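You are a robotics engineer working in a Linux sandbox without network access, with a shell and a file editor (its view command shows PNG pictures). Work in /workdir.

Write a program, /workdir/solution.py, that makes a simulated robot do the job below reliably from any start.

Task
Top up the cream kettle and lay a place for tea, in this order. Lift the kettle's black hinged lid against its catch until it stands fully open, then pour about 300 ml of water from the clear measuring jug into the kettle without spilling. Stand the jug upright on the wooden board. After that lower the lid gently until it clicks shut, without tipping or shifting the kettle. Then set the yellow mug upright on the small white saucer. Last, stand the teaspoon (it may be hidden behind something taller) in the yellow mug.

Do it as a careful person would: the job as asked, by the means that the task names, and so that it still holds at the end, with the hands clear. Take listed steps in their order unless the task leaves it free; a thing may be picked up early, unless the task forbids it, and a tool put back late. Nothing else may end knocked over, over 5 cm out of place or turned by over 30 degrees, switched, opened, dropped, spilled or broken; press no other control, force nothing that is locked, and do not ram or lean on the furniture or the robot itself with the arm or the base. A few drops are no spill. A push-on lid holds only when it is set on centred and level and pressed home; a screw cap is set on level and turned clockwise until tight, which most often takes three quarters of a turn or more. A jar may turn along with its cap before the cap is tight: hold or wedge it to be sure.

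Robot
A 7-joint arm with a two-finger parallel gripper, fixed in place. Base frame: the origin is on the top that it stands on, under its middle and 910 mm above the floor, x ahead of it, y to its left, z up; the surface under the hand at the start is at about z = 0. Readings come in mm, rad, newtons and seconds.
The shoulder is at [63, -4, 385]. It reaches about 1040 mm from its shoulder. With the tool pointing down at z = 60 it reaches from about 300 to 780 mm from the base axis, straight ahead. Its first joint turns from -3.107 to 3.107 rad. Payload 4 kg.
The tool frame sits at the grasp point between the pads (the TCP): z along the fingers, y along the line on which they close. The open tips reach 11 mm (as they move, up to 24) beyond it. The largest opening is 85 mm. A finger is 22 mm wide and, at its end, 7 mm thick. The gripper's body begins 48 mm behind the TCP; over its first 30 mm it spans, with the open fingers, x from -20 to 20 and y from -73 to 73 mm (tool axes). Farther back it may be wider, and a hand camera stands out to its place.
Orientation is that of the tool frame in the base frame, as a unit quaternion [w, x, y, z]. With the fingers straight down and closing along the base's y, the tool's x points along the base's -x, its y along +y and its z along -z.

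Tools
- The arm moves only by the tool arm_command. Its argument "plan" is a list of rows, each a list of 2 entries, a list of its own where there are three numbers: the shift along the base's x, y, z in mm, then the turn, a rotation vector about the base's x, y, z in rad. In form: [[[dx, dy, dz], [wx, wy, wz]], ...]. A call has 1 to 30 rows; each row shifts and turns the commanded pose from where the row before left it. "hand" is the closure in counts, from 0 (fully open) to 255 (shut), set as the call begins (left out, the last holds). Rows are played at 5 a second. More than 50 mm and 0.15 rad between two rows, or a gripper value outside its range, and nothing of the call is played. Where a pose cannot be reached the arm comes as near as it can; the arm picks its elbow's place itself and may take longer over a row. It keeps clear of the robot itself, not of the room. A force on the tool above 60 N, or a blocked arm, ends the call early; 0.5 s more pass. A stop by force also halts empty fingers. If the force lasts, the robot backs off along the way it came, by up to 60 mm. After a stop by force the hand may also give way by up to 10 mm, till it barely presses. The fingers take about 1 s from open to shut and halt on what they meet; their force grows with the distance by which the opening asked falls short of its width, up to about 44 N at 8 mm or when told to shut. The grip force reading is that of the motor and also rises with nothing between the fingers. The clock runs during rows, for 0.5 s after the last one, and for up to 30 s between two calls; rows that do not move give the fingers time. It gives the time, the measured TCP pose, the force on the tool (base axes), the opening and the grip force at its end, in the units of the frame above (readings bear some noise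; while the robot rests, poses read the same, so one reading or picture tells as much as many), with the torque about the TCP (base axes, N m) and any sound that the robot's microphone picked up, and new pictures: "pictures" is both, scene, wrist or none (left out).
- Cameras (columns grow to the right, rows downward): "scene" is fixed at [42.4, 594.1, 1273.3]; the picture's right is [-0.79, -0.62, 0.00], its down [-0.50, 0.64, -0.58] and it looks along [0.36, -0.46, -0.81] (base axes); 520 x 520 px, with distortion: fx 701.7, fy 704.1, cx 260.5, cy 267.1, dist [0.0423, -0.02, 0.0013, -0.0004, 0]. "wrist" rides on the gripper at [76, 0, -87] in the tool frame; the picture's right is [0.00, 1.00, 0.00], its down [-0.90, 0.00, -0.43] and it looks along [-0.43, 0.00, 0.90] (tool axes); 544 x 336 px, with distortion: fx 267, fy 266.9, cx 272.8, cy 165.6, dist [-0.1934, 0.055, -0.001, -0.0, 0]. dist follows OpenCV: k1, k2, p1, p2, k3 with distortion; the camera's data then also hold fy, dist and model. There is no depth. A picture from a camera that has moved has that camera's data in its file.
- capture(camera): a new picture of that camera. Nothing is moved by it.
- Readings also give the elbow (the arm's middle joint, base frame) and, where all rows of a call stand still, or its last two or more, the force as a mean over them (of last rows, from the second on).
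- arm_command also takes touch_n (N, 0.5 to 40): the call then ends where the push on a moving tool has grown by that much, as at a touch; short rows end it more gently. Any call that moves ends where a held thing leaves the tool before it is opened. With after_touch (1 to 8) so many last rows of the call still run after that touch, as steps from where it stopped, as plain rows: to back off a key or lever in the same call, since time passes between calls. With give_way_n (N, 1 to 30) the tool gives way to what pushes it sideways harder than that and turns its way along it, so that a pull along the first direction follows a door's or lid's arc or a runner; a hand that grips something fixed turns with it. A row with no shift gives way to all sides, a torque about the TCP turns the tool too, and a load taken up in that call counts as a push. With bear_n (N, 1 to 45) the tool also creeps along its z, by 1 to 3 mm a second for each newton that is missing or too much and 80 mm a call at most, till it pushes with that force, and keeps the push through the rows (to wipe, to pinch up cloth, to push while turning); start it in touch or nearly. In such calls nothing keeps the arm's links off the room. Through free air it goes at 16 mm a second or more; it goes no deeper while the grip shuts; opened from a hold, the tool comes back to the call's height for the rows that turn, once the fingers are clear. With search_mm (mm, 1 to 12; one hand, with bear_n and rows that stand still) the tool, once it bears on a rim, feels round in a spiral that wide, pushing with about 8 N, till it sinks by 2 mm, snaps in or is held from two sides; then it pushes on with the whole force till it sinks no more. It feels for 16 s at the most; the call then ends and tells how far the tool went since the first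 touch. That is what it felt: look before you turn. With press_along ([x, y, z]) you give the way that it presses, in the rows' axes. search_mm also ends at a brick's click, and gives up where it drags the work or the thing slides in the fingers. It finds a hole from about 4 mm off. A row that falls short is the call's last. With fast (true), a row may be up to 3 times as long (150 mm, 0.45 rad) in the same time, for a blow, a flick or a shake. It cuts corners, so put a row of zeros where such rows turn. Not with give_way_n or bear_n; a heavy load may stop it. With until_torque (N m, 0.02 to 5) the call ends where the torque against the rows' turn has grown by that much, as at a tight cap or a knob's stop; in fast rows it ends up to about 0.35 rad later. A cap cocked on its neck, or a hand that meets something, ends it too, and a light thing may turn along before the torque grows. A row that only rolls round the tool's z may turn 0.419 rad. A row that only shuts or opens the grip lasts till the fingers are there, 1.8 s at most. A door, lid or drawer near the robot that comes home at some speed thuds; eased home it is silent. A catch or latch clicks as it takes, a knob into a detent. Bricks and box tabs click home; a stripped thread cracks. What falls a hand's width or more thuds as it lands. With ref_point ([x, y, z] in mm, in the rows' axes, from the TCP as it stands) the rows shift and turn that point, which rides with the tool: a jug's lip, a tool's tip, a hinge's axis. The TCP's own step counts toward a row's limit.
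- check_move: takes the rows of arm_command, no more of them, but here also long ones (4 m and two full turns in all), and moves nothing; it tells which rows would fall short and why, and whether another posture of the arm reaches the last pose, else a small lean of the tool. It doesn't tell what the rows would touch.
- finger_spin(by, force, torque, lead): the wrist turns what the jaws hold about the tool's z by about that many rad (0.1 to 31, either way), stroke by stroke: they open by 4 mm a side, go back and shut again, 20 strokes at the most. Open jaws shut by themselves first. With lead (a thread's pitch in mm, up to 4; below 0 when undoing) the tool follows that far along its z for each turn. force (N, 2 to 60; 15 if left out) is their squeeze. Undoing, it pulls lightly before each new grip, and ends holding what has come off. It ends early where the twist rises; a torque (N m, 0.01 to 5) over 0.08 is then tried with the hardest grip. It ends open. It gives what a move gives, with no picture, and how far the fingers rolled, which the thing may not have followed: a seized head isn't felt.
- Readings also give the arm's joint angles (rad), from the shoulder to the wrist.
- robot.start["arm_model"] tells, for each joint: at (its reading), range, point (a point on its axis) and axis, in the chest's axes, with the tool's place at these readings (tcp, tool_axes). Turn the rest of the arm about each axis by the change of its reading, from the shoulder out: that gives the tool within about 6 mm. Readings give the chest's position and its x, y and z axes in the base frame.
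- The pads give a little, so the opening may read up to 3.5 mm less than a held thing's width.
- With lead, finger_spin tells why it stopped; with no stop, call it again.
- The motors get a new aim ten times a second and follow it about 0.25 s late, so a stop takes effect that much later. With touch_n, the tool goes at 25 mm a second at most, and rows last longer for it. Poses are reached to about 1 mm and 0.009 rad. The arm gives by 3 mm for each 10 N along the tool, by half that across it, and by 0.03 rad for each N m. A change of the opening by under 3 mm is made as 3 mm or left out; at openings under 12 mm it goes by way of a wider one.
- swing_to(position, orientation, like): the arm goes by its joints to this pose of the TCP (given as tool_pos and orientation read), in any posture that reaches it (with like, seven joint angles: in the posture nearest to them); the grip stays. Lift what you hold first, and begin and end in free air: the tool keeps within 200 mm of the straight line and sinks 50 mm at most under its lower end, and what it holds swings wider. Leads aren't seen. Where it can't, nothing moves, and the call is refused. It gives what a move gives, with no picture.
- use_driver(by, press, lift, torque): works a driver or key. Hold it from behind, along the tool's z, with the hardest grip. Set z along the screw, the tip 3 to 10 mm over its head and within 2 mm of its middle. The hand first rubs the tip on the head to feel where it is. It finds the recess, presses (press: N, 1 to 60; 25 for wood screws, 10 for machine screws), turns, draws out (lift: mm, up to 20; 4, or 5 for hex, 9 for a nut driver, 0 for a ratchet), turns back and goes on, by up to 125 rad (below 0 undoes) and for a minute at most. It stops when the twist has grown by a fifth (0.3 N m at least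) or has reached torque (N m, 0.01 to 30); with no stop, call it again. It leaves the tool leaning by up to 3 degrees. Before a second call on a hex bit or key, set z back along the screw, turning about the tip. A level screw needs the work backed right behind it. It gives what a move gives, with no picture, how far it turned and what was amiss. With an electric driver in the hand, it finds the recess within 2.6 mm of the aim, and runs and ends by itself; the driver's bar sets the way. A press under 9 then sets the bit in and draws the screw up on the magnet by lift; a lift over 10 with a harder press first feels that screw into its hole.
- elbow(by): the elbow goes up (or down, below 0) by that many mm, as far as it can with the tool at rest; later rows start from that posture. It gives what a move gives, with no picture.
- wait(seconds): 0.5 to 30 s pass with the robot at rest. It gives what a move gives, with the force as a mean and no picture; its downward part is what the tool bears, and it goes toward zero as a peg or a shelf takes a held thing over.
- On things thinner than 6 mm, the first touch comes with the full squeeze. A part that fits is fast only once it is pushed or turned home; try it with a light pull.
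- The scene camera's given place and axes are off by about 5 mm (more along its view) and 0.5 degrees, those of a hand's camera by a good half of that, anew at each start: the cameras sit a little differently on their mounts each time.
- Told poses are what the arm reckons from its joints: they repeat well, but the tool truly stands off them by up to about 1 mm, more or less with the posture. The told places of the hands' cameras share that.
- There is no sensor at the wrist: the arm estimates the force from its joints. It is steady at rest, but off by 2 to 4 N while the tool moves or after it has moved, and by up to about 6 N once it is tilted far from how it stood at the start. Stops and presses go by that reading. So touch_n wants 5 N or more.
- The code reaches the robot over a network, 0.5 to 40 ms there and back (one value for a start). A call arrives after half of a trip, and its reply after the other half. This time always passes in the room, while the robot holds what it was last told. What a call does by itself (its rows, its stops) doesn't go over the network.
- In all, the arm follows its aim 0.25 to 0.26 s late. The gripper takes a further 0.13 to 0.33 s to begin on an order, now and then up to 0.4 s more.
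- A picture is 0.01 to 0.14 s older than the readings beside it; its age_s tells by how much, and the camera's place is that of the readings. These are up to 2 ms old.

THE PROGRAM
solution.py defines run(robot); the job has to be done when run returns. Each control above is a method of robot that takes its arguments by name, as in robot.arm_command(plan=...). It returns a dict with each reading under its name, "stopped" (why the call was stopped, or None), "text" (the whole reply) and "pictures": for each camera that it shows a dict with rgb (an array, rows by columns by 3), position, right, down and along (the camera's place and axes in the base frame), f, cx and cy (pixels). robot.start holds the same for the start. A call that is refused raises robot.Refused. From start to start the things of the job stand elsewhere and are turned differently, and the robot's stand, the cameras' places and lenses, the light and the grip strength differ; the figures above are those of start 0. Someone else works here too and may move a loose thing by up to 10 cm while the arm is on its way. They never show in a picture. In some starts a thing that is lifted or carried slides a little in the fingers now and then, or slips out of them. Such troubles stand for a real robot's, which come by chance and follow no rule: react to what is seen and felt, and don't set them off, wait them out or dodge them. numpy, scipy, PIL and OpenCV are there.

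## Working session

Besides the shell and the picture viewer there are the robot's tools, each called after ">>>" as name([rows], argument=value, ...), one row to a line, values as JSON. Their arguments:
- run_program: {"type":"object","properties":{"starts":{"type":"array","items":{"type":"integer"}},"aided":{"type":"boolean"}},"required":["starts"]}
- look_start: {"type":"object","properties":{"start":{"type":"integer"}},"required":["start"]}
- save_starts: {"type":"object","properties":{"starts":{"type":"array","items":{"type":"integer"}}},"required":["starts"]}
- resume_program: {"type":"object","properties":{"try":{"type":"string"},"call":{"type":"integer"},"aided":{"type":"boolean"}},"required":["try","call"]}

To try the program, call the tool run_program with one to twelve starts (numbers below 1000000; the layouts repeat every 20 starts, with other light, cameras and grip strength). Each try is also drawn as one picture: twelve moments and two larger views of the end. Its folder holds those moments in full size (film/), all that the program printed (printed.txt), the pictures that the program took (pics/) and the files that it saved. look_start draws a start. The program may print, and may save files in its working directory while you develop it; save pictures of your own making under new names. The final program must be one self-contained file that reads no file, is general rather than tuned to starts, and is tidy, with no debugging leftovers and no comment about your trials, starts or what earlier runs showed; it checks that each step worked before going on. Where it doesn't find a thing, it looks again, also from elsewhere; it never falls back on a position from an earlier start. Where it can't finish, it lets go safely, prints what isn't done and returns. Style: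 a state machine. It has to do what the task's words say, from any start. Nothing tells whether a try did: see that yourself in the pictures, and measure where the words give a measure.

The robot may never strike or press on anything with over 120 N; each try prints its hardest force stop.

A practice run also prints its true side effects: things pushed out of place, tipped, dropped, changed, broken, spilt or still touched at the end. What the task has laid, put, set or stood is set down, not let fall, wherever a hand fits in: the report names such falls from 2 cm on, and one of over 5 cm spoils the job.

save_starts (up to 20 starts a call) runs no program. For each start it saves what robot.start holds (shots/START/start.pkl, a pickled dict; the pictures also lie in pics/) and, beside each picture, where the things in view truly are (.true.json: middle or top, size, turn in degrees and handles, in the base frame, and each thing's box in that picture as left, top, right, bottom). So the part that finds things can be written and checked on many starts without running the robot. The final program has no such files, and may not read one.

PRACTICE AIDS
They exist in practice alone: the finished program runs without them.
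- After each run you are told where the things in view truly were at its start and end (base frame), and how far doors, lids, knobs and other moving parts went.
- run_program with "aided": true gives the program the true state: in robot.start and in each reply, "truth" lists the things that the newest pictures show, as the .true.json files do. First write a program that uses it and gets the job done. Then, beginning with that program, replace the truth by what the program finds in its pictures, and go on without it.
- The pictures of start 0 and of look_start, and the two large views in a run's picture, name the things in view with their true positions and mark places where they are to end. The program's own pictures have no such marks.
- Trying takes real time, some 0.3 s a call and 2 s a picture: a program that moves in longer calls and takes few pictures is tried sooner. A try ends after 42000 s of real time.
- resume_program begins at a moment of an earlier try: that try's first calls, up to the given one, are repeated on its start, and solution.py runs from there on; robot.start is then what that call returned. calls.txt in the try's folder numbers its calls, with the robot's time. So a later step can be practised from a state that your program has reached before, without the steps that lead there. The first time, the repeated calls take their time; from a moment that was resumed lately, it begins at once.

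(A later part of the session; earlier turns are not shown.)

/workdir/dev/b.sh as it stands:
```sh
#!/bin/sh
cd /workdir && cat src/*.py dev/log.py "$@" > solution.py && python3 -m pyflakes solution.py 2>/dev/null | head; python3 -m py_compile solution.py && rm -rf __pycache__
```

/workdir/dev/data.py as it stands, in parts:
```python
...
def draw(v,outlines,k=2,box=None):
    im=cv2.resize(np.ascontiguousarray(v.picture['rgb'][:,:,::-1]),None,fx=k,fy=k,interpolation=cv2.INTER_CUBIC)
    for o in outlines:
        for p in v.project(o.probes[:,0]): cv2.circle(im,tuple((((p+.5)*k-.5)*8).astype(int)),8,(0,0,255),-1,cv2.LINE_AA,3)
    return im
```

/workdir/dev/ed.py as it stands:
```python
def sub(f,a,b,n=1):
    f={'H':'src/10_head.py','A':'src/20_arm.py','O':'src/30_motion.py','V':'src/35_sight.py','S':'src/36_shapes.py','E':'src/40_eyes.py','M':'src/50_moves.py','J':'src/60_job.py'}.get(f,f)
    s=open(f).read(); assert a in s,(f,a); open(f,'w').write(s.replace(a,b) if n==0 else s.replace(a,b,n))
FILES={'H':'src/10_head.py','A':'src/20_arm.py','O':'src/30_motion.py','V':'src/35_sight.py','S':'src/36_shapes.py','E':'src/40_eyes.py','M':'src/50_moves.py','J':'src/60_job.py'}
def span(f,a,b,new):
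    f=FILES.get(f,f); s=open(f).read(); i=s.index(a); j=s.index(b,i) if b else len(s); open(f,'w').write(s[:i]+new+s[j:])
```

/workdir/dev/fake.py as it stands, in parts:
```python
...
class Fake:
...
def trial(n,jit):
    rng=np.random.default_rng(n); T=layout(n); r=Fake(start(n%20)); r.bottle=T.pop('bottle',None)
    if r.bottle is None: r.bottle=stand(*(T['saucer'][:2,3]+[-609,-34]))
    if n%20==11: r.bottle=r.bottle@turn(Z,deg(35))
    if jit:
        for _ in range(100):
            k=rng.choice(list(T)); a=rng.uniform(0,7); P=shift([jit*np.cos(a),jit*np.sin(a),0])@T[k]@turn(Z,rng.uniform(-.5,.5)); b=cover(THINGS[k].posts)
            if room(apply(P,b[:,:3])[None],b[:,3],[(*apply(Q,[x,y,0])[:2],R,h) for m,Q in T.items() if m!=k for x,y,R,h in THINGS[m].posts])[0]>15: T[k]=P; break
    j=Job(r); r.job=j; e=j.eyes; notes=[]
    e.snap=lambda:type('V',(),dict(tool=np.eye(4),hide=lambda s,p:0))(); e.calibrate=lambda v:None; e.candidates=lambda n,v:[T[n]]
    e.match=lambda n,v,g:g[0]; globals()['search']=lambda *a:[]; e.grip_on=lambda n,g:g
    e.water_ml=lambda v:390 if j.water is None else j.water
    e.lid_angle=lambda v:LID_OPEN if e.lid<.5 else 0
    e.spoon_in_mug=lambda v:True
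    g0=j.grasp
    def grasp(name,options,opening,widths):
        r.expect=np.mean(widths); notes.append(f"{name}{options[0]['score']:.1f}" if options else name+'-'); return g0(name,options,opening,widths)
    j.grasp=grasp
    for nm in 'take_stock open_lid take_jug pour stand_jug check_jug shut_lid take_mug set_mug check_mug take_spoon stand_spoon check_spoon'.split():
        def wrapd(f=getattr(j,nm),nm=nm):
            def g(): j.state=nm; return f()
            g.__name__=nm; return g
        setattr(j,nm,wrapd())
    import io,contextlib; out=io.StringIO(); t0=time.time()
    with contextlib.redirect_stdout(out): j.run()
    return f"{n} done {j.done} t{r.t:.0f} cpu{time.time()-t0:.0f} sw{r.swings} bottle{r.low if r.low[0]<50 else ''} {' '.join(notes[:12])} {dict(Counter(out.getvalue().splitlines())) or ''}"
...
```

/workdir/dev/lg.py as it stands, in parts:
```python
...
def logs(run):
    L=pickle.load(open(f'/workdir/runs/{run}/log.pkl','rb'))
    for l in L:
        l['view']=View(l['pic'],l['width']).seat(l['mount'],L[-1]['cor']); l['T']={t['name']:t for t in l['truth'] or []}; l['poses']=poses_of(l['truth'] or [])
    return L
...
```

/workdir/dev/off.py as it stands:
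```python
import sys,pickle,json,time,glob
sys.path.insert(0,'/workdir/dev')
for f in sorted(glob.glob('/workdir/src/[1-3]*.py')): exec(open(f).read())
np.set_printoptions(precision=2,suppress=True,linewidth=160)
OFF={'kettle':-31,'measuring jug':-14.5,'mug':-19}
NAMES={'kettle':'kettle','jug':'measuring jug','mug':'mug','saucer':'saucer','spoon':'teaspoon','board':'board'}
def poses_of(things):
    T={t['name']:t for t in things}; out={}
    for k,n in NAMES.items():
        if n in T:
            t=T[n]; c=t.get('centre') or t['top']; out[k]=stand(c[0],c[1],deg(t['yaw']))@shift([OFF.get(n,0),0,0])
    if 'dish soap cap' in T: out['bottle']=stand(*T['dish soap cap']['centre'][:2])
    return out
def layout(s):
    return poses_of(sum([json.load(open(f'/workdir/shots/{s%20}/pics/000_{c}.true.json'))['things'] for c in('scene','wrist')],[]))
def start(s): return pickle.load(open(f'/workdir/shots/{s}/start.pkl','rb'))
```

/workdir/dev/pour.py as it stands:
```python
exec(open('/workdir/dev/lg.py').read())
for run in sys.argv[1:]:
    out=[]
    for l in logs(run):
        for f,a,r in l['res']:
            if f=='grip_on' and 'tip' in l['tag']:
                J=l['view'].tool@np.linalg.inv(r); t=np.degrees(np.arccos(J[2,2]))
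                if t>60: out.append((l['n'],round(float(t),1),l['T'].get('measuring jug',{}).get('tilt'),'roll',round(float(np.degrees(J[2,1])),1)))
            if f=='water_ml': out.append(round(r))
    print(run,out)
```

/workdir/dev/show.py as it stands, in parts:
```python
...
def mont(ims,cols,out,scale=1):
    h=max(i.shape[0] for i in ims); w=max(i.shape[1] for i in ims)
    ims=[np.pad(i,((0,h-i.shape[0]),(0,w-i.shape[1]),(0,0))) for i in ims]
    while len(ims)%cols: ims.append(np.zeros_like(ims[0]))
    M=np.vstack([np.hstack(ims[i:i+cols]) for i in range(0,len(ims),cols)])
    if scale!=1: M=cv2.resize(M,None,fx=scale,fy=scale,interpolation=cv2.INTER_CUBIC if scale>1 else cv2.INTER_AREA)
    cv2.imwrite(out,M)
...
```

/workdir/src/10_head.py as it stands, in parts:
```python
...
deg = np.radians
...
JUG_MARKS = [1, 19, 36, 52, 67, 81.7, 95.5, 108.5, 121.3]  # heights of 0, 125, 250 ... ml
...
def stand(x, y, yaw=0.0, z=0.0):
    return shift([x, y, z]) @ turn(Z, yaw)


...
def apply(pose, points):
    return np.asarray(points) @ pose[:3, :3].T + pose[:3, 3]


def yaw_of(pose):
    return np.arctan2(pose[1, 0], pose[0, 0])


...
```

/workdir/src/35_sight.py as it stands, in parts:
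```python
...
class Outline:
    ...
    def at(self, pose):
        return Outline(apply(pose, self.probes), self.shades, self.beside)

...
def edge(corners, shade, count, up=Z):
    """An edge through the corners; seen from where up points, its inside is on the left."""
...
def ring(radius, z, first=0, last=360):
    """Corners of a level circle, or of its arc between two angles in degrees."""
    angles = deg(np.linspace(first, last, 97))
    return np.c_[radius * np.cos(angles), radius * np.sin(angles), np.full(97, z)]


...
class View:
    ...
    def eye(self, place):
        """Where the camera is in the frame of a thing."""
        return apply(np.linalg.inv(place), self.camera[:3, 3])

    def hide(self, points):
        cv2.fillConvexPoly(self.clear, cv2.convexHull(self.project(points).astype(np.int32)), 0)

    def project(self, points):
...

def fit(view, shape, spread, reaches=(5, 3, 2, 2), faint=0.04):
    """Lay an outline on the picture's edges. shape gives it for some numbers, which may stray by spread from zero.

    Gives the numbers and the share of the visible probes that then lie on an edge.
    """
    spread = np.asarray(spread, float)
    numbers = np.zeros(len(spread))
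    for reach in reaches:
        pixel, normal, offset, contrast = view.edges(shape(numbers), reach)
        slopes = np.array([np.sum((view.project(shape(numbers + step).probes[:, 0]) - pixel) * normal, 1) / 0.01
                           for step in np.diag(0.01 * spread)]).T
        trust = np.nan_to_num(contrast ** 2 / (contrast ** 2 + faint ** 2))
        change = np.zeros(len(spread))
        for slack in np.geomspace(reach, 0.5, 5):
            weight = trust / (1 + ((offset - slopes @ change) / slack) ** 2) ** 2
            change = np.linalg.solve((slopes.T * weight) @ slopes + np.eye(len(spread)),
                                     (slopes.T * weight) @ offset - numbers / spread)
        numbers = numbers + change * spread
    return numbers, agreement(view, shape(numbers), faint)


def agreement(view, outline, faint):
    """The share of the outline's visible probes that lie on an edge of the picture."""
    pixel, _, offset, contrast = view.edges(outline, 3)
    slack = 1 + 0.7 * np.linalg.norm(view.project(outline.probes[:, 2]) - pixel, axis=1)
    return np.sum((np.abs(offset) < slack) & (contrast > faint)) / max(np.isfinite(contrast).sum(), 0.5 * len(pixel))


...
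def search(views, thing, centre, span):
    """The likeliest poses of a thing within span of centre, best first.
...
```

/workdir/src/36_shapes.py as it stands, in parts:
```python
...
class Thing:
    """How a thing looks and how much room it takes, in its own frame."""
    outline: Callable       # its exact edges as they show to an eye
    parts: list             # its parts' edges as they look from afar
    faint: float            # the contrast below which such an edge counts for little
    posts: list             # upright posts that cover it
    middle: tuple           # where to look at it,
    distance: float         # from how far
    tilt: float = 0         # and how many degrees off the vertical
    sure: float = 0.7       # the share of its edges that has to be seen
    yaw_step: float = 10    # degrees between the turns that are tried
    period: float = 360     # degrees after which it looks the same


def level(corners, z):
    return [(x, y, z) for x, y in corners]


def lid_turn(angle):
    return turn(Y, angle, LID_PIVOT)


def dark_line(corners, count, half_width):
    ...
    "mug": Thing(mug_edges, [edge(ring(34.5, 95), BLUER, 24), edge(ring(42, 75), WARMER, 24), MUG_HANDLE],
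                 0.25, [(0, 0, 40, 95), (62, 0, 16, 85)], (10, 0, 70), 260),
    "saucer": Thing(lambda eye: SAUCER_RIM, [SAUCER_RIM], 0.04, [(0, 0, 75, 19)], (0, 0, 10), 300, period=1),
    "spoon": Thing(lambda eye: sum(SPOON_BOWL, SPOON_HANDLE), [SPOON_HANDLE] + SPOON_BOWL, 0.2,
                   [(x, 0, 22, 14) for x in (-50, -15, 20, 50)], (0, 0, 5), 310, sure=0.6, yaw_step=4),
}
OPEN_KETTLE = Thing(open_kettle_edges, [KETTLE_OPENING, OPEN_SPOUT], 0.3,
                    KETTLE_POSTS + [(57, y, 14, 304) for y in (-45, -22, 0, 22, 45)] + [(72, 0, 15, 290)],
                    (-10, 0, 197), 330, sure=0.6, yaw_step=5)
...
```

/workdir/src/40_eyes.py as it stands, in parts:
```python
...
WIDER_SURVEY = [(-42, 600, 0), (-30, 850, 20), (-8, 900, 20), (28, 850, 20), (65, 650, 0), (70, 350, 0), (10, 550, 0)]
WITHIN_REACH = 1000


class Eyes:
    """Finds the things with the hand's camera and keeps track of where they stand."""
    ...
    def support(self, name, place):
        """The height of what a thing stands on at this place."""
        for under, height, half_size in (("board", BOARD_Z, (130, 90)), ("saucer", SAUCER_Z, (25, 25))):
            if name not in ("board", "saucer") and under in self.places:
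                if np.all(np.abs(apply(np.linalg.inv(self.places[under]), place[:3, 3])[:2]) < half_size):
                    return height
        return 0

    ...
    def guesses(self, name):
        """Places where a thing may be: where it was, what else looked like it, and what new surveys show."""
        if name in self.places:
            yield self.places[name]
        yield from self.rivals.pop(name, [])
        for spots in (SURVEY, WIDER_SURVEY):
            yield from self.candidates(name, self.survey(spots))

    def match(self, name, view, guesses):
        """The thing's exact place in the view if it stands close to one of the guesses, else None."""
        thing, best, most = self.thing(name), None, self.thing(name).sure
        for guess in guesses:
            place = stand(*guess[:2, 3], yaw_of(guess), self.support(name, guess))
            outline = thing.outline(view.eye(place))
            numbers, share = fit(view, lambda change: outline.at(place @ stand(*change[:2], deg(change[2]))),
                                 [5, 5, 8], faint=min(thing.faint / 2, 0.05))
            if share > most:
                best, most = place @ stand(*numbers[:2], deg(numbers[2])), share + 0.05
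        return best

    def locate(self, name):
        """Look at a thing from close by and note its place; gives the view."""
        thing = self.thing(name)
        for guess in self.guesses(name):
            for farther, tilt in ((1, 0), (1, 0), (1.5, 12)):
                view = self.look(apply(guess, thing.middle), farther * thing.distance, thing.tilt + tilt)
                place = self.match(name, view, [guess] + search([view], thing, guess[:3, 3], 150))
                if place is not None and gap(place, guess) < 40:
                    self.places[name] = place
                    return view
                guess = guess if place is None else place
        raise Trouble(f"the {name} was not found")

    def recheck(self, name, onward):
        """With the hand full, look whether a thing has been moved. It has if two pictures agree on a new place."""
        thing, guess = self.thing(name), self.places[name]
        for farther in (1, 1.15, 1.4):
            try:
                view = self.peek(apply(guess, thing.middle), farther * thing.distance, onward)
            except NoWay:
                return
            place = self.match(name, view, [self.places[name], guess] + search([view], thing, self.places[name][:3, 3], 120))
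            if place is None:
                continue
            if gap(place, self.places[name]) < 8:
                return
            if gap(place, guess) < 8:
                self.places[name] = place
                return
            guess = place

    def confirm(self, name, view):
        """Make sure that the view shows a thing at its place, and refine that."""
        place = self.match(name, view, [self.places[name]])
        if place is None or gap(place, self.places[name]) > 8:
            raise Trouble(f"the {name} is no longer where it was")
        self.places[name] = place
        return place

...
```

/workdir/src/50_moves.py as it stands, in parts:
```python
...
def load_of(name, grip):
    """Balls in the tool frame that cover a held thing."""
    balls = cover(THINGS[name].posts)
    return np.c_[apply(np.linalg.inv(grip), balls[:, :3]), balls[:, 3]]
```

View /workdir/view/a.png

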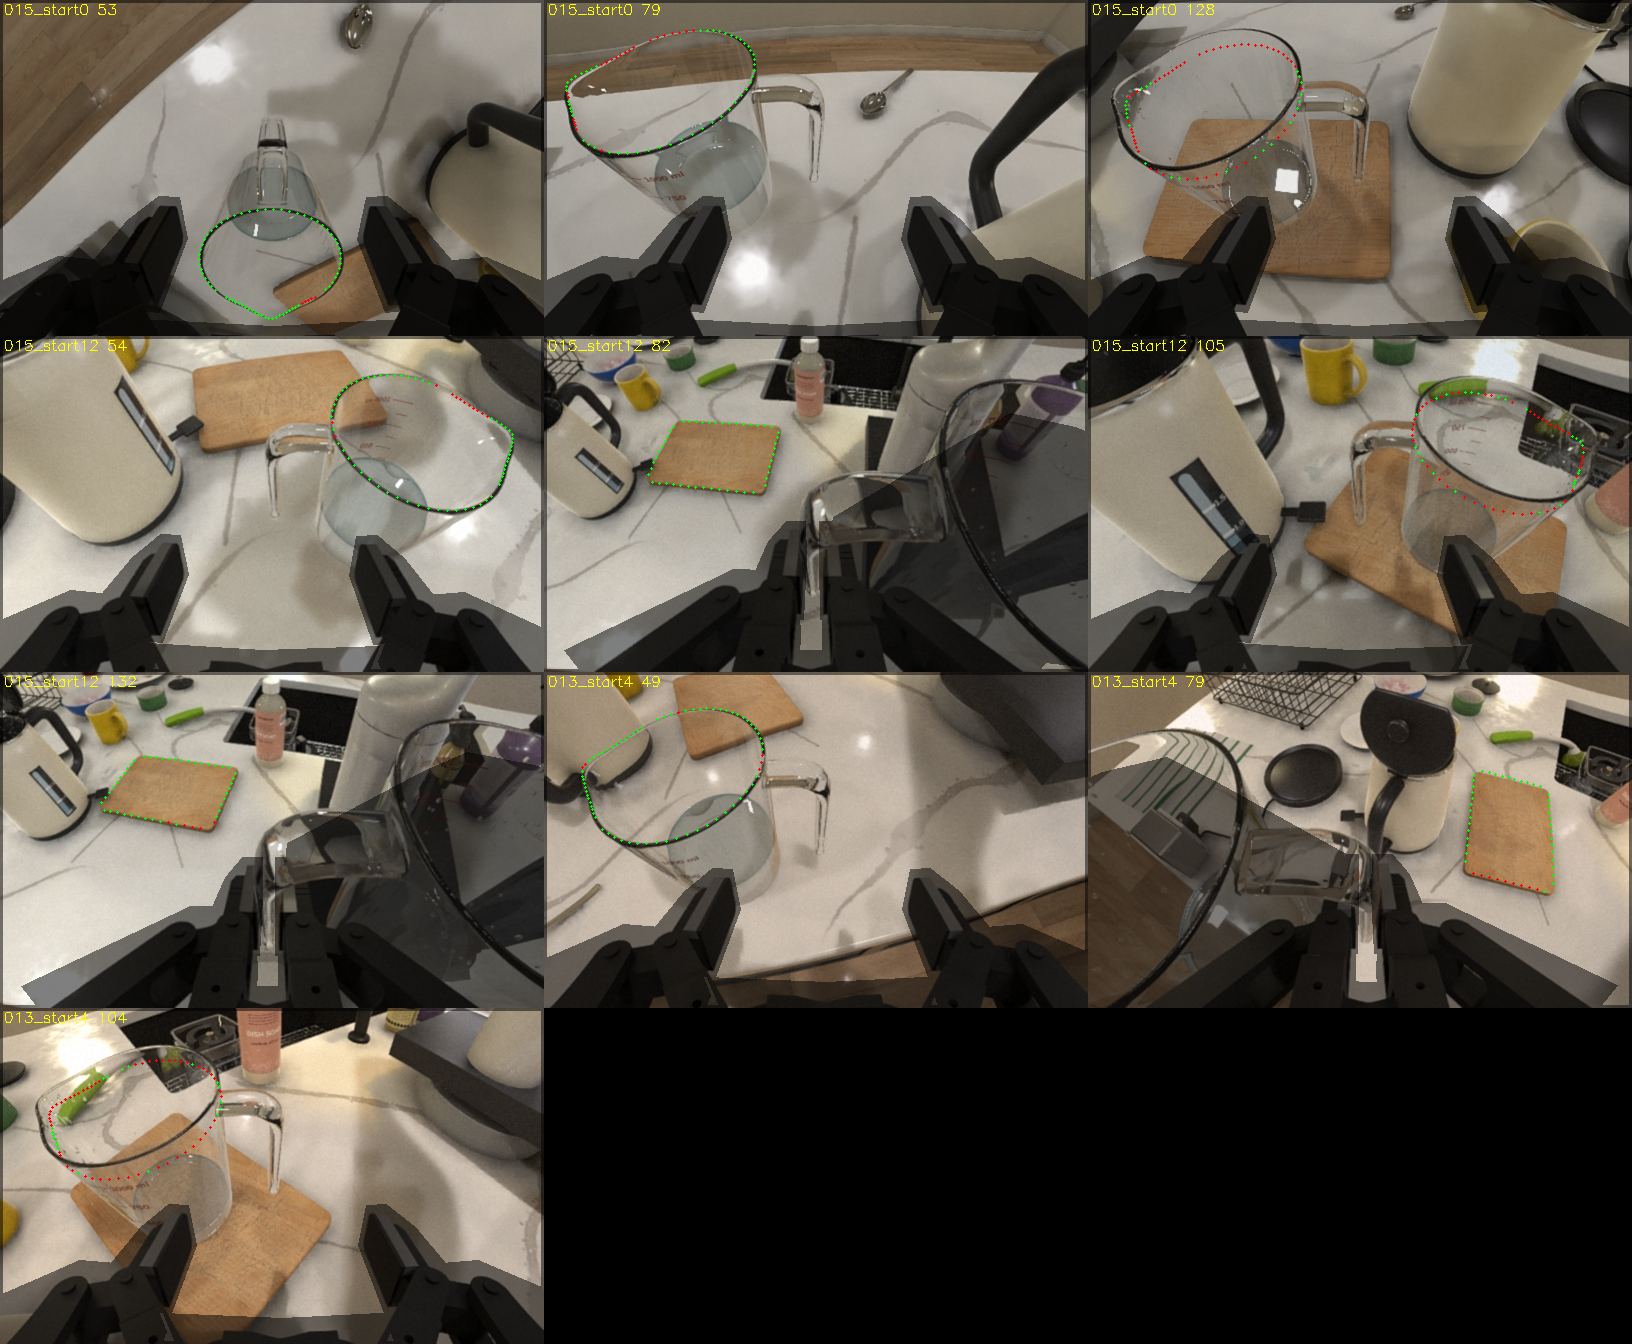

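```bash
cd /workdir && cat > dev/t.py <<'E'
exec(open('dev/ed.py').read())
sub('V','reaches=(5, 3, 2, 2), faint','reaches=(8, 5, 3, 2, 2), faint')
span('E','    def match(self, name, view, guesses):','            outline = thing.outline','''    def match(self, name, view, guesses, lenience=0.0):
        """The thing's exact place in the view if it stands close to one of the guesses, else None."""
        thing, best, most = self.thing(name), None, self.thing(name).sure - lenience
        for guess, twist in itertools.product(guesses, deg([0, 7, -7])):
            place = stand(*guess[:2, 3], yaw_of(guess) + twist, self.support(name, guess))
''')
sub('E','place = self.match(name, view, [self.places[name]])','place = self.match(name, view, [self.places[name]], LENIENCE)')
sub('E','''            place = self.match(name, view, [self.places[name], guess] + search([view], thing, self.places[name][:3, 3], 120))
''','''            guesses = [self.places[name], guess] + search([view], thing, self.places[name][:3, 3], 120)
            place = self.match(name, view, guesses, LENIENCE)
''')
sub('E','WITHIN_REACH = 1000\n','WITHIN_REACH = 1000\nLENIENCE = 0.12  # fewer edges are asked for where a thing is expected and seen from aside\n')
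E
python3 dev/t.py; cat > dev/rematch.py <<'E'
# re-run match() with the present code on logged views (aided runs), from perturbed guesses. usage: rematch.py runs...
exec(open('/workdir/dev/lg.py').read())
rng=np.random.default_rng(0); R={}; W={}
for run in sys.argv[1:]:
    for l in logs(run):
      for name in {a[0] for f,a,r in l['res'] if f=='match'}:
        if name not in l['poses'] or l['n']>260: continue
        e=Eyes.__new__(Eyes); e.places=l['places']; e.lid=l['lid']; v=l['view']; T=l['poses'][name]
        if l['held']: v.hide(apply(v.tool,load_of(l['held'],l['grip'])[:,:3]))
        th=e.thing(name); key=name+('O' if th is OPEN_KETTLE else '')+(' g' if 'grasp' in l['tag'] else ' p' if 'peek' in l['tag'] else '')
        sh=lambda r:agreement(v,th.outline(v.eye(r)).at(r),min(th.faint/2,.05))
        for k in range(3):
            a=k*2.1+rng.random(); r=e.match(name,v,[T@stand(4*np.cos(a),4*np.sin(a),rng.normal()*.04)],1)
            d=np.linalg.inv(T)@r; R.setdefault(key,[]).append([*d[:2,3],np.degrees(yaw_of(d))*(th.period>1),sh(r)])
            m=rng.uniform(25,100); G=T@stand(m*np.cos(a),m*np.sin(a)); r=e.match(name,v,[G],1)
            if np.hypot(*(r-G)[:2,3])<8: W.setdefault(key,[]).append(sh(r))
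for k,e in sorted(R.items()): e=np.array(e); print(' ',k,len(e),'mean',e.mean(0).round(1)[:3],'max',abs(e).max(0).round(1)[:3],'share',np.percentile(e[:,3],[0,10,50]).round(2),'wrong',np.sort(W.get(k,[0]))[-2:].round(2))
E
python3 dev/rematch.py 015_start0 015_start12 014_start12 013_start4
```

```text
  board 30 mean [ 0.6 -1.1 -0. ] max [1.9 2.4 0.3] share [0.76 0.79 0.85] wrong [0.4 0.5]
  board p 18 mean [ 4.3  0.4 -0.2] max [8.9 4.3 0.4] share [0.65 0.67 0.95] wrong [0.35 0.39]
  jug 60 mean [-0.2 -0.5  0.2] max [1.  1.3 1.5] share [0.85 0.93 0.99] wrong [0.34 0.36]
  jug g 27 mean [ 0.  -0.6  0.1] max [ 0.8  1.1 11.1] share [0.71 0.72 0.77] wrong [0.33 0.38]
  kettle 27 mean [ 0.9  0.2 -0.1] max [2.2 1.  4. ] share [0.91 0.92 0.94] wrong [0.32 0.33]
  kettle g 9 mean [ 0.6 -0.  -0.2] max [2.5 0.6 0.3] share [0.94 0.94 0.94] wrong [0.13 0.24]
  kettleO 57 mean [-0.4  0.   0.2] max [3.1 3.4 3.8] share [0.67 0.77 0.8 ] wrong [0.28 0.32]
  kettleO g 9 mean [ 1.6 -0.7 -0.5] max [2.3 2.3 2.9] share [0.74 0.77 0.8 ] wrong [0.23 0.25]
  kettleO p 42 mean [0.2 0.4 0.8] max [1.9 3.6 2.9] share [0.67 0.67 0.8 ] wrong [0.44 0.5 ]
  mug 18 mean [ 0.5  0.9 -0.2] max [1.1 2.2 0.4] share [0.98 0.98 0.99] wrong [0.08 0.13]
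  mug g 9 mean [ 0.7  0.4 -0.8] max [1.6 1.  2.1] share [0.8  0.81 0.94] wrong [0.06 0.07]
  mug p 9 mean [ 1.2  2.3 -0.1] max [1.7 2.8 0.4] share [0.61 0.61 0.63] wrong [0.13 0.16]
  saucer 15 mean [ 0.8 -0.7  0. ] max [1.2 2.  0. ] share [0.94 0.94 1.  ] wrong [0.28 0.33]
  saucer p 6 mean [1.5 0.4 0. ] max [2.1 2.2 0. ] share [0.91 0.91 0.96] wrong [0.33 0.33]
  spoon 12 mean [0.9 0.9 0.5] max [1.7 2.3 1.2] share [0.83 0.85 0.88] wrong [0.21 0.27]
  spoon g 12 mean [-0.8  0.4  0.3] max [2.9 1.6 2.1] share [0.75 0.75 0.83] wrong [0.3  0.46]
```

```bash
cd /workdir && cat > dev/t.py <<'E'
exec(open('dev/ed.py').read())
span('E','    def match(self, name, view, guesses, lenience','    def locate(','''    def match(self, name, view, guesses, lenience=0.0):
        """The thing's exact place in the view if it stands close to one of the guesses, else None."""
        thing, best, most = self.thing(name), None, self.thing(name).sure - lenience
        for guess in guesses:
            starts = [stand(*guess[:2, 3], yaw_of(guess) + twist, self.support(name, guess)) for twist in deg([0, 7, -7])]
            place, share = max((thing.laid_on(view, start) for start in starts), key=lambda found: found[1])
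            if share > most:
                best, most = place, share + 0.05
        return best

''')
sub('S','''    period: float = 360     # degrees after which it looks the same
''','''    period: float = 360     # degrees after which it looks the same

    def laid_on(self, view, guess):
        """The place near the guess where its edges fit the view best, and the share of them that is seen there."""
        outline = self.outline(view.eye(guess))

        def moved(change):
            return guess @ stand(*change[:2], deg(change[2]))
        numbers, share = fit(view, lambda change: outline.at(moved(change)), [5, 5, 8], faint=min(self.faint / 2, 0.05))
        return moved(numbers), share
''')
sub('S','(10, 0, 70), 260),','(10, 0, 70), 260, sure=0.6),')
sub('S','(0, 0, 5), 310, sure=0.6,','(0, 0, 5), 310, sure=0.65,')
sub('dev/fake.py','e.match=lambda n,v,g:g[0]','e.match=lambda n,v,g,l=0:g[0]')
E
python3 dev/t.py; python3 dev/rematch.py 015_start0 015_start12 | cut -c1-120; export OMP_NUM_THREADS=1 OPENBLAS_NUM_THREADS=1; time python3 dev/fake.py 0 20 | cut -c1-260
```

```text
  board 18 mean [ 0.2 -1.8  0.1] max [1.5 2.4 0.1] share [0.77 0.78 0.86] wrong [0.27 0.36]
  board p 6 mean [-2.9  3.8 -0. ] max [3.6 4.3 0.1] share [0.65 0.66 0.68] wrong [0.02 0.35]
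  jug 36 mean [-0.4 -0.5  0.4] max [1.  1.3 1.5] share [0.85 0.93 0.98] wrong [0.34 0.34]
  jug g 15 mean [ 0.1 -0.5  0. ] max [0.8 1.1 4.8] share [0.72 0.72 0.77] wrong [0.32 0.33]
  kettle 6 mean [ 0.3 -0.3  0.3] max [1.9 0.6 0.4] share [0.93 0.93 0.93] wrong [0.28 0.32]
  kettle g 6 mean [ 0.8 -0.3 -0.2] max [2.5 0.4 0.3] share [0.94 0.94 0.96] wrong [0.15 0.16]
  kettleO 27 mean [-1.1 -0.1  0.1] max [3.1 0.7 0.5] share [0.76 0.77 0.8 ] wrong [0.24 0.27]
  kettleO g 9 mean [ 1.6 -0.7 -0.5] max [2.3 2.3 2.9] share [0.74 0.77 0.8 ] wrong [0.25 0.25]
  kettleO p 12 mean [-0.7 -0.7  0.1] max [1.9 1.2 0.3] share [0.77 0.77 0.79] wrong [0.34 0.44]
  mug 18 mean [ 0.5  0.9 -0.2] max [1.1 2.2 0.4] share [0.98 0.99 0.99] wrong [0.09 0.1 ]
  mug g 9 mean [ 0.7  0.4 -1.1] max [1.5 1.  1.8] share [0.8  0.8  0.94] wrong [0.07 0.08]
  mug p 9 mean [ 1.2  2.3 -0.2] max [1.7 2.9 1. ] share [0.61 0.61 0.63] wrong [0.13 0.16]
  saucer 15 mean [ 0.8 -0.7  0. ] max [1.2 2.  0. ] share [0.94 0.94 1.  ] wrong [0.33 0.34]
  saucer p 6 mean [1.5 0.4 0. ] max [2.1 2.2 0. ] share [0.92 0.92 0.96] wrong [0.33 0.33]
  spoon 12 mean [0.9 0.9 0.5] max [1.7 2.3 1.2] share [0.83 0.85 0.88] wrong [0.21 0.29]
  spoon g 12 mean [-0.8  0.4  0.3] max [2.9 1.6 2.1] share [0.75 0.75 0.84] wrong [0.3  0.46]
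0 done 6 t397 cpu15 sw4 bottle kettle3.9 jug10.2 jug5.7 kettle3.8 mug7.0 spoon12.0 spoon7.8 
1 done 6 t389 cpu18 sw4 bottle kettle3.2 jug11.9 jug7.1 kettle3.7 mug7.6 spoon12.0 spoon7.7 
2 done 6 t320 cpu11 sw3 bottle kettle2.7 jug6.4 kettle3.9 mug7.6 spoon7.2 
3 done 6 t427 cpu26 sw3 bottle kettle3.0 jug10.7 jug5.3 jug5.3 kettle3.6 mug7.6 spoon12.1 spoon7.8 {'pour: no way to carry it was found': 2}
4 done 6 t341 cpu13 sw1 bottle kettle3.9 jug5.8 kettle3.9 mug7.9 spoon3.6 
5 done 6 t364 cpu17 sw5 bottle kettle3.9 jug11.9 jug7.3 kettle3.9 mug7.8 spoon7.8 
6 done 6 t312 cpu13 sw1 bottle kettle3.9 jug7.5 kettle3.9 mug8.1 spoon7.4 
7 done 6 t382 cpu17 sw5 bottle kettle3.9 jug10.8 jug6.6 kettle3.8 mug8.1 spoon11.9 spoon7.6 
8 done 6 t400 cpu26 sw4 bottle kettle2.4 jug11.7 jug7.1 kettle3.9 mug7.4 spoon12.0 spoon7.6 
9 done 6 t371 cpu13 sw2 bottle kettle3.9 jug7.3 kettle3.6 mug7.6 spoon7.9 spoon6.5 
10 done 6 t356 cpu14 sw4 bottle kettle3.9 jug10.5 jug6.3 kettle3.9 mug7.3 spoon7.2 
11 done 6 t376 cpu17 sw4 bottle kettle3.3 jug10.8 jug6.2 kettle2.7 mug7.1 spoon12.0 spoon8.0 
12 done 6 t356 cpu13 sw5 bottle kettle2.7 jug5.9 kettle3.9 mug7.6 spoon9.9 spoon8.1 
13 done 6 t369 cpu14 sw3 bottle kettle3.9 jug11.4 jug7.1 kettle3.9 mug7.7 spoon5.0 
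14 done 6 t362 cpu13 sw4 bottle kettle1.9 jug5.7 kettle3.4 mug8.1 spoon12.0 spoon8.0 
15 done 6 t376 cpu14 sw7 bottle kettle3.9 jug4.5 kettle3.9 mug7.4 spoon11.6 spoon8.0 
16 done 6 t376 cpu12 sw4 bottle kettle3.9 jug11.6 jug7.4 kettle3.9 mug7.4 spoon5.1 
17 done 6 t420 cpu16 sw5 bottle kettle2.8 jug11.8 jug7.2 kettle3.8 mug8.1 spoon10.4 spoon7.3 
18 done 6 t361 cpu12 sw3 bottle kettle3.9 jug11.8 jug7.2 kettle3.9 mug6.5 spoon8.1 
19 done 6 t344 cpu12 sw2 bottle kettle3.0 jug6.8 kettle3.9 mug7.6 spoon12.0 spoon7.4 
real	2m44.660s
user	5m4.321s
sys	0m0.179s
```

```bash
cd /workdir && dev/b.sh; (export OMP_NUM_THREADS=1 OPENBLAS_NUM_THREADS=1; nohup python3 dev/fake.py 20 80 100 > /tmp/jit.txt 2>&1 &)
```

```text
(no output)
```

>>> run_program(starts=[21,23,27,31], aided=true)

```text
start 21: the program ran to its end; ended at 721 s after 330 calls; force stops 0; side effects: none; picture: runs/016_start21/film.png
truly, at the start (base frame, mm): kettle lid middle [687.0, 100.0, 199.0], turned to -0.0 degrees (shut 0.0, open 82.0); measuring jug middle [368.0, 208.0, 73.0], turned 126.0 degrees; kettle middle [694.0, 73.0, 98.0], turned -75.0 degrees; board top [430.0, -80.0, 14.0], turned 0.0 degrees; mug middle [707.0, -194.0, 48.0], turned 83.0 degrees; saucer top [850.0, -180.0, 6.0], turned 0.0 degrees; teaspoon middle [669.0, 308.0, 7.0], turned -142.0 degrees
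truly, at the end (base frame, mm): kettle lid middle [700.0, 52.0, 256.0], turned to 81.8 degrees (shut 0.0, open 82.0); measuring jug middle [440.0, -69.0, 87.0], turned 13.0 degrees; kettle middle [694.0, 73.0, 98.0], turned -75.0 degrees; board top [430.0, -80.0, 14.0], turned 0.0 degrees; mug middle [707.0, -194.0, 48.0], turned 83.0 degrees; saucer top [850.0, -180.0, 6.0], turned 0.0 degrees; teaspoon middle [669.0, 308.0, 7.0], turned -142.0 degrees; kettle switch middle [607.0, 25.0, 22.0], turned to 0.0 degrees (shut 0.0, open 14.0)
truly, parts that move: kettle lid turns from 0 (shut) to 82 (open) degrees: -0 at the start, -0 to 82 on the way, 81.8 at the end; kettle switch turns from 0 (shut) to 14 (open) degrees: -0 at the start, -0 to -0 on the way, 0 at the end; tap lever turns from 0 (shut) to 40 (open) degrees: 0 at the start, 0 to 0 on the way, 0 at the end; tap temperature dial turns from 0 (shut) to 60 (open) degrees: 0 at the start, 0 to 0 on the way, 0 at the end
Traceback (most recent call last):
  File "solution.py", line 1440, in w
    r = f(*a)
  File "solution.py", line 833, in snap
    picture = self.motion.robot.capture(camera="wrist")["pictures"]["wrist"]
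              ~~~~~~~~~~~~~~~~~~~~~~~~~^^^^^^^^^^^^^^^^
  File "solution.py", line 1425, in call
    if s.n > MAXCALLS: raise RuntimeError('too many calls')
                       ^^^^^^^^^^^^^^^^^^^^^^^^^^^^^^^^^^^^
RuntimeError: too many calls
done 2 t 721.2 ml [386, 384, 420, 416, 1000, 787, 426, 420, 1000, 1000, 1000] lid [80.9]

start 23: the program ran to its end; ended at 558 s after 246 calls; force stops 0; side effects: none; picture: runs/016_start23/film.png
truly, at the start (base frame, mm): kettle lid middle [630.0, -30.0, 199.0], turned to -0.0 degrees (shut 0.0, open 82.0); measuring jug middle [444.0, 75.0, 73.0], turned -97.0 degrees; kettle middle [630.0, -58.0, 98.0], turned -89.0 degrees; board top [380.0, -130.0, 14.0], turned 0.0 degrees; mug middle [639.0, -371.0, 48.0], turned -169.0 degrees; saucer top [800.0, -230.0, 6.0], turned 0.0 degrees; teaspoon middle [583.0, 218.0, 7.0], turned 12.0 degrees; mug yellow top [657.0, -368.0, 7.0], turned -169.0 degrees
truly, at the end (base frame, mm): kettle lid middle [630.0, -29.0, 199.0], turned to -0.0 degrees (shut 0.0, open 82.0); measuring jug middle [397.0, -130.0, 87.0], turned 1.0 degrees; kettle middle [631.0, -57.0, 98.0], turned -88.0 degrees; mug middle [788.0, -242.0, 54.0], turned -135.0 degrees; saucer top [800.0, -230.0, 6.0], turned 0.0 degrees; teaspoon middle [820.0, -222.0, 77.0], turned -165.0 degrees; mug yellow top [800.0, -230.0, 13.0], turned -135.0 degrees; saucer middle [800.0, -230.0, 10.0], turned 0.0 degrees; cereal bowl middle [800.0, -410.0, 34.0], turned 0.0 degrees; kettle base middle [862.0, -30.0, 12.0], turned 0.0 degrees; kettle switch middle [535.0, -85.0, 22.0], turned to 0.0 degrees (shut 0.0, open 14.0); ramekin middle [615.0, -480.0, 23.0], turned 0.0 degrees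; dish rack middle [1150.0, -310.0, 63.0], turned 0.0 degrees
truly, parts that move: kettle lid turns from 0 (shut) to 82 (open) degrees: -0 at the start, -0 to 82 on the way, -0 at the end; kettle switch turns from 0 (shut) to 14 (open) degrees: -0 at the start, -0 to -0 on the way, 0 at the end; tap lever turns from 0 (shut) to 40 (open) degrees: 0 at the start, 0 to 0 on the way, 0 at the end; tap temperature dial turns from 0 (shut) to 60 (open) degrees: 0 at the start, 0 to 0 on the way, 0 at the end
done 6 t 557.6 ml [385, 385, 554, 82, 55] lid [82.0, 1.7]

start 27: the program ran to its end; ended at 166 s after 100 calls; force stops 0; side effects: none; picture: runs/016_start27/film.png
truly, at the start (base frame, mm): kettle lid middle [609.0, 23.0, 199.0], turned to -0.0 degrees (shut 0.0, open 82.0); measuring jug middle [335.0, 167.0, 73.0], turned 58.0 degrees; kettle middle [610.0, 51.0, 98.0], turned 90.0 degrees; board top [380.0, -80.0, 14.0], turned 0.0 degrees; mug middle [630.0, -245.0, 48.0], turned 96.0 degrees; saucer top [800.0, -180.0, 6.0], turned 0.0 degrees; teaspoon middle [696.0, 253.0, 7.0], turned 124.0 degrees; mug yellow top [632.0, -263.0, 7.0], turned 96.0 degrees
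truly, at the end (base frame, mm): kettle lid middle [610.0, 74.0, 256.0], turned to 81.9 degrees (shut 0.0, open 82.0); measuring jug middle [341.0, 152.0, 73.0], turned -1.0 degrees; kettle middle [611.0, 52.0, 98.0], turned 91.0 degrees; board top [380.0, -80.0, 14.0], turned 0.0 degrees; mug middle [630.0, -245.0, 48.0], turned 96.0 degrees; saucer top [800.0, -180.0, 6.0], turned 0.0 degrees; teaspoon middle [696.0, 253.0, 7.0], turned 124.0 degrees; mug yellow top [632.0, -263.0, 7.0], turned 96.0 degrees; kettle switch middle [707.0, 77.0, 22.0], turned to 0.0 degrees (shut 0.0, open 14.0)
truly, parts that move: kettle lid turns from 0 (shut) to 82 (open) degrees: -0 at the start, -0 to 82 on the way, 81.9 at the end; kettle switch turns from 0 (shut) to 14 (open) degrees: -0 at the start, -0 to -0 on the way, 0 at the end; tap lever turns from 0 (shut) to 40 (open) degrees: 0 at the start, 0 to 0 on the way, 0 at the end; tap temperature dial turns from 0 (shut) to 60 (open) degrees: 0 at the start, 0 to 0 on the way, 0 at the end
take_jug: the arm found no way: it found no way there; nothing moved
take_jug: the arm found no way: it found no way there; nothing moved
take_jug: the arm found no way: it found no way there; nothing moved
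take_jug: the arm found no way: it found no way there; nothing moved
take_jug: the arm found no way: it found no way there; nothing moved
take_jug: the arm found no way: it found no way there; nothing moved
Not done: pour the water, stand the jug on the board, shut the lid, set the mug on the saucer, stand the spoon in the mug
done 1 t 166.1 ml [386] lid [78.1]

start 31: the program ran to its end; ended at 507 s after 271 calls; force stops 0; side effects: none; picture: runs/016_start31/film.png
truly, at the start (base frame, mm): kettle lid middle [473.0, 365.0, 199.0], turned to -0.0 degrees (shut 0.0, open 82.0); measuring jug middle [244.0, 417.0, 73.0], turned -108.0 degrees; kettle middle [495.0, 348.0, 98.0], turned -37.0 degrees; board top [411.0, 117.0, 14.0], turned 134.0 degrees; mug middle [763.0, 123.0, 48.0], turned 166.0 degrees; saucer top [799.0, 332.0, 6.0], turned 45.0 degrees; teaspoon middle [404.0, 554.0, 7.0], turned -141.0 degrees; dish soap cap middle [401.0, -128.0, 183.0], turned -65.0 degrees; dish soap bottle middle [401.0, -128.0, 95.0], turned -65.0 degrees; wooden board middle [411.0, 117.0, 7.0], turned 134.0 degrees; kettle switch middle [457.0, 256.0, 22.0], turned to -0.0 degrees (shut 0.0, open 14.0)
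truly, at the end (base frame, mm): kettle lid middle [473.0, 366.0, 202.0], turned to 2.9 degrees (shut 0.0, open 82.0); measuring jug middle [418.0, 130.0, 87.0], turned 75.0 degrees; kettle middle [495.0, 348.0, 98.0], turned -37.0 degrees; mug middle [763.0, 123.0, 48.0], turned 166.0 degrees; saucer top [799.0, 332.0, 6.0], turned 45.0 degrees; teaspoon middle [404.0, 554.0, 7.0], turned -141.0 degrees; kettle switch middle [457.0, 257.0, 22.0], turned to 0.0 degrees (shut 0.0, open 14.0); wooden board middle [411.0, 117.0, 7.0], turned 134.0 degrees; kettle base middle [702.0, 517.0, 12.0], turned 45.0 degrees
truly, parts that move: kettle lid turns from 0 (shut) to 82 (open) degrees: -0 at the start, -0 to 82 on the way, 2.9 at the end; kettle switch turns from 0 (shut) to 14 (open) degrees: -0 at the start, -0 to -0 on the way, 0 at the end; tap spout turns from 0 (shut) to -55 (open) degrees: 0 at the start, 0 to 0 on the way, 0 at the end; tap lever turns from 0 (shut) to 40 (open) degrees: 0 at the start, 0 to 0 on the way, 0 at the end; tap temperature dial turns from 0 (shut) to 60 (open) degrees: 0 at the start, 0 to 0 on the way, 0 at the end
shut_lid: the lid stands at 5 degrees
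shut_lid: the lid stands at 5 degrees
shut_lid: the lid stands at 5 degrees
shut_lid: the lid stands at 5 degrees
shut_lid: the lid stands at 5 degrees
shut_lid: the lid stands at 5 degrees
shut_lid: the lid stands at 5 degrees
Not done: shut the lid, set the mug on the saucer, stand the spoon in the mug
done 3 t 507.0 ml [380, 381, 41] lid [82.1, 4.5, 4.8, 4.9, 4.7, 4.8, 4.6, 4.6]
```

```bash
cd /workdir; cat > dev/wl.py <<'E'
exec(open('/workdir/dev/lg.py').read())
ims=[]
for run in sys.argv[1:]:
  k=0
  for l in logs(run):
    for f,a,r in l['res']:
        if f=='water_ml' and 'check' in l['tag'] or f=='water_ml' and k==0:
            k+=1
            P=[x for x in l['res'] if x[0]=='match'][-1][2]; z=np.interp(r,125*np.arange(9),JUG_MARKS)
            v=l['view']; c=v.project(apply(P,[0,0,50])).astype(int)
            b=np.pad(draw(v,[edge(ring(46.2+.081*z,z),0,24).at(P)],3),((300,300),(300,300),(0,0)))
            x0,y0=c[0]*3+300-170,c[1]*3+300-210
            im=np.ascontiguousarray(b[y0:y0+360,x0:x0+340]); cv2.putText(im,f"{run[4:]} {l['n']} {r:.0f} z{z:.1f}",(3,14),0,.5,(0,255,255),1); ims.append(im)
mont(ims[:12],4,'view/a.png')
E
python3 dev/wl.py 016_start21 016_start23 016_start31; python3 dev/pour.py 016_start21 016_start23 016_start31 | cut -c1-700; cut -c1-250 /tmp/jit.txt | grep -v "done 6.*[0-9] $"
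```

```text
016_start21 [386, 384, (93, 77.8, 79, 'roll', -1.0), (96, 80.3, 81, 'roll', -0.3), 420, 416, (143, 86.1, 88, 'roll', 0.0), (146, 89.7, 92, 'roll', 0.1), 1000, 787, (194, 86.9, 88, 'roll', 0.1), (197, 89.5, 90, 'roll', -0.0), 426, 420, (244, 87.2, 88, 'roll', -0.2), (247, 90.0, 91, 'roll', -0.1), 1000, 1000, (299, 85.8, 87, 'roll', 0.4), (302, 90.1, 91, 'roll', -0.3), 1000]
016_start23 [385, 385, (93, 77.6, 79, 'roll', -0.3), (96, 80.5, 82, 'roll', -0.1), 554, 82, 55]
016_start31 [380, 381, (94, 78.3, 79, 'roll', -0.1), (97, 81.4, 82, 'roll', 0.1), 41]
23 done 6 t428 cpu36 sw3 bottle kettle3.0 jug10.7 jug5.3 jug5.3 kettle3.6 mug7.6 spoon12.1 spoon7.8 {'pour: no way to carry it was found': 2}
25 done 4 t300 cpu40 sw3 bottle kettle3.9 jug11.9 jug7.3 kettle3.9 mug- mug- mug- mug- mug- mug- mug- {"take_mug: it is out of the arm's reach": 7, 'Not done: set the mug on the saucer, stand the spoon in the mug': 1}
27 done 0 t58 cpu4 sw0 bottle kettle- kettle- kettle- kettle- kettle- kettle- kettle- {"open_lid: it is out of the arm's reach": 7, 'Not done: open the lid, pour the water, stand the jug on the board, shut the lid, set the mug on the saucer, stand th
28 done 4 t308 cpu25 sw2 bottle kettle2.4 jug11.7 jug7.1 kettle3.9 mug- mug- mug- mug- mug- mug- mug- {"take_mug: it is out of the arm's reach": 7, 'Not done: set the mug on the saucer, stand the spoon in the mug': 1}
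33 done 6 t407 cpu51 sw3 bottle(9, 'stand_jug', array([202., -58.,  92.]), array([-0.5, -0.7, -0.6])) kettle3.9 jug11.4 jug7.2 jug7.1 kettle3.9 mug8.1 spoon5.0 {'stand_jug: no way to carry it was found': 2}
37 done 5 t351 cpu24 sw4 bottle kettle2.8 jug11.8 jug7.2 kettle3.8 mug8.1 spoon- spoon- spoon- spoon- spoon- spoon- spoon- {"take_spoon: it is out of the arm's reach": 7, 'Not done: stand the spoon in the mug': 1}
43 done 6 t419 cpu24 sw1 bottle kettle3.0 jug10.7 jug5.3 jug5.3 kettle3.6 mug7.6 spoon12.0 spoon7.4 {'pour: no way to carry it was found': 2}
48 done 6 t481 cpu32 sw3 bottle kettle2.4 jug11.7 jug7.1 kettle3.9 mug8.1 mug7.8 mug7.0 spoon12.0 spoon7.6 {'set_mug: no way to carry it was found': 3}
56 done 5 t351 cpu15 sw4 bottle kettle3.9 jug11.6 jug7.4 kettle3.9 mug7.4 spoon- spoon- spoon- spoon- spoon- spoon- spoon- {"take_spoon: it is out of the arm's reach": 7, 'Not done: stand the spoon in the mug': 1}
58 done 4 t351 cpu17 sw2 bottle(21, 'set_mug', array([ 575., -170.,   57.]), array([ 0.8,  0.2, -0.6])) kettle3.9 jug11.8 jug7.2 kettle3.9 mug5.0 mug- mug- mug- mug- mug- mug- {'set_mug: no way to carry it was found': 2, "take_mug: it is out of the a
67 done 5 t312 cpu18 sw3 bottle kettle3.9 jug10.8 jug6.6 kettle3.8 mug8.1 spoon- spoon- spoon- spoon- spoon- spoon- spoon- {"take_spoon: it is out of the arm's reach": 7, 'Not done: stand the spoon in the mug': 1}
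76 done 4 t419 cpu18 sw2 bottle kettle3.9 jug11.6 jug7.4 kettle3.9 mug4.9 mug4.6 mug4.3 mug4.1 {'set_mug: no way to carry it was found': 4, 'Not done: set the mug on the saucer, stand the spoon in the mug': 1}
79 done 0 t56 cpu3 sw0 bottle kettle- kettle- kettle- kettle- kettle- kettle- kettle- {"open_lid: it is out of the arm's reach": 7, 'Not done: open the lid, pour the water, stand the jug on the board, shut the lid, set the mug on the saucer, stand th
```

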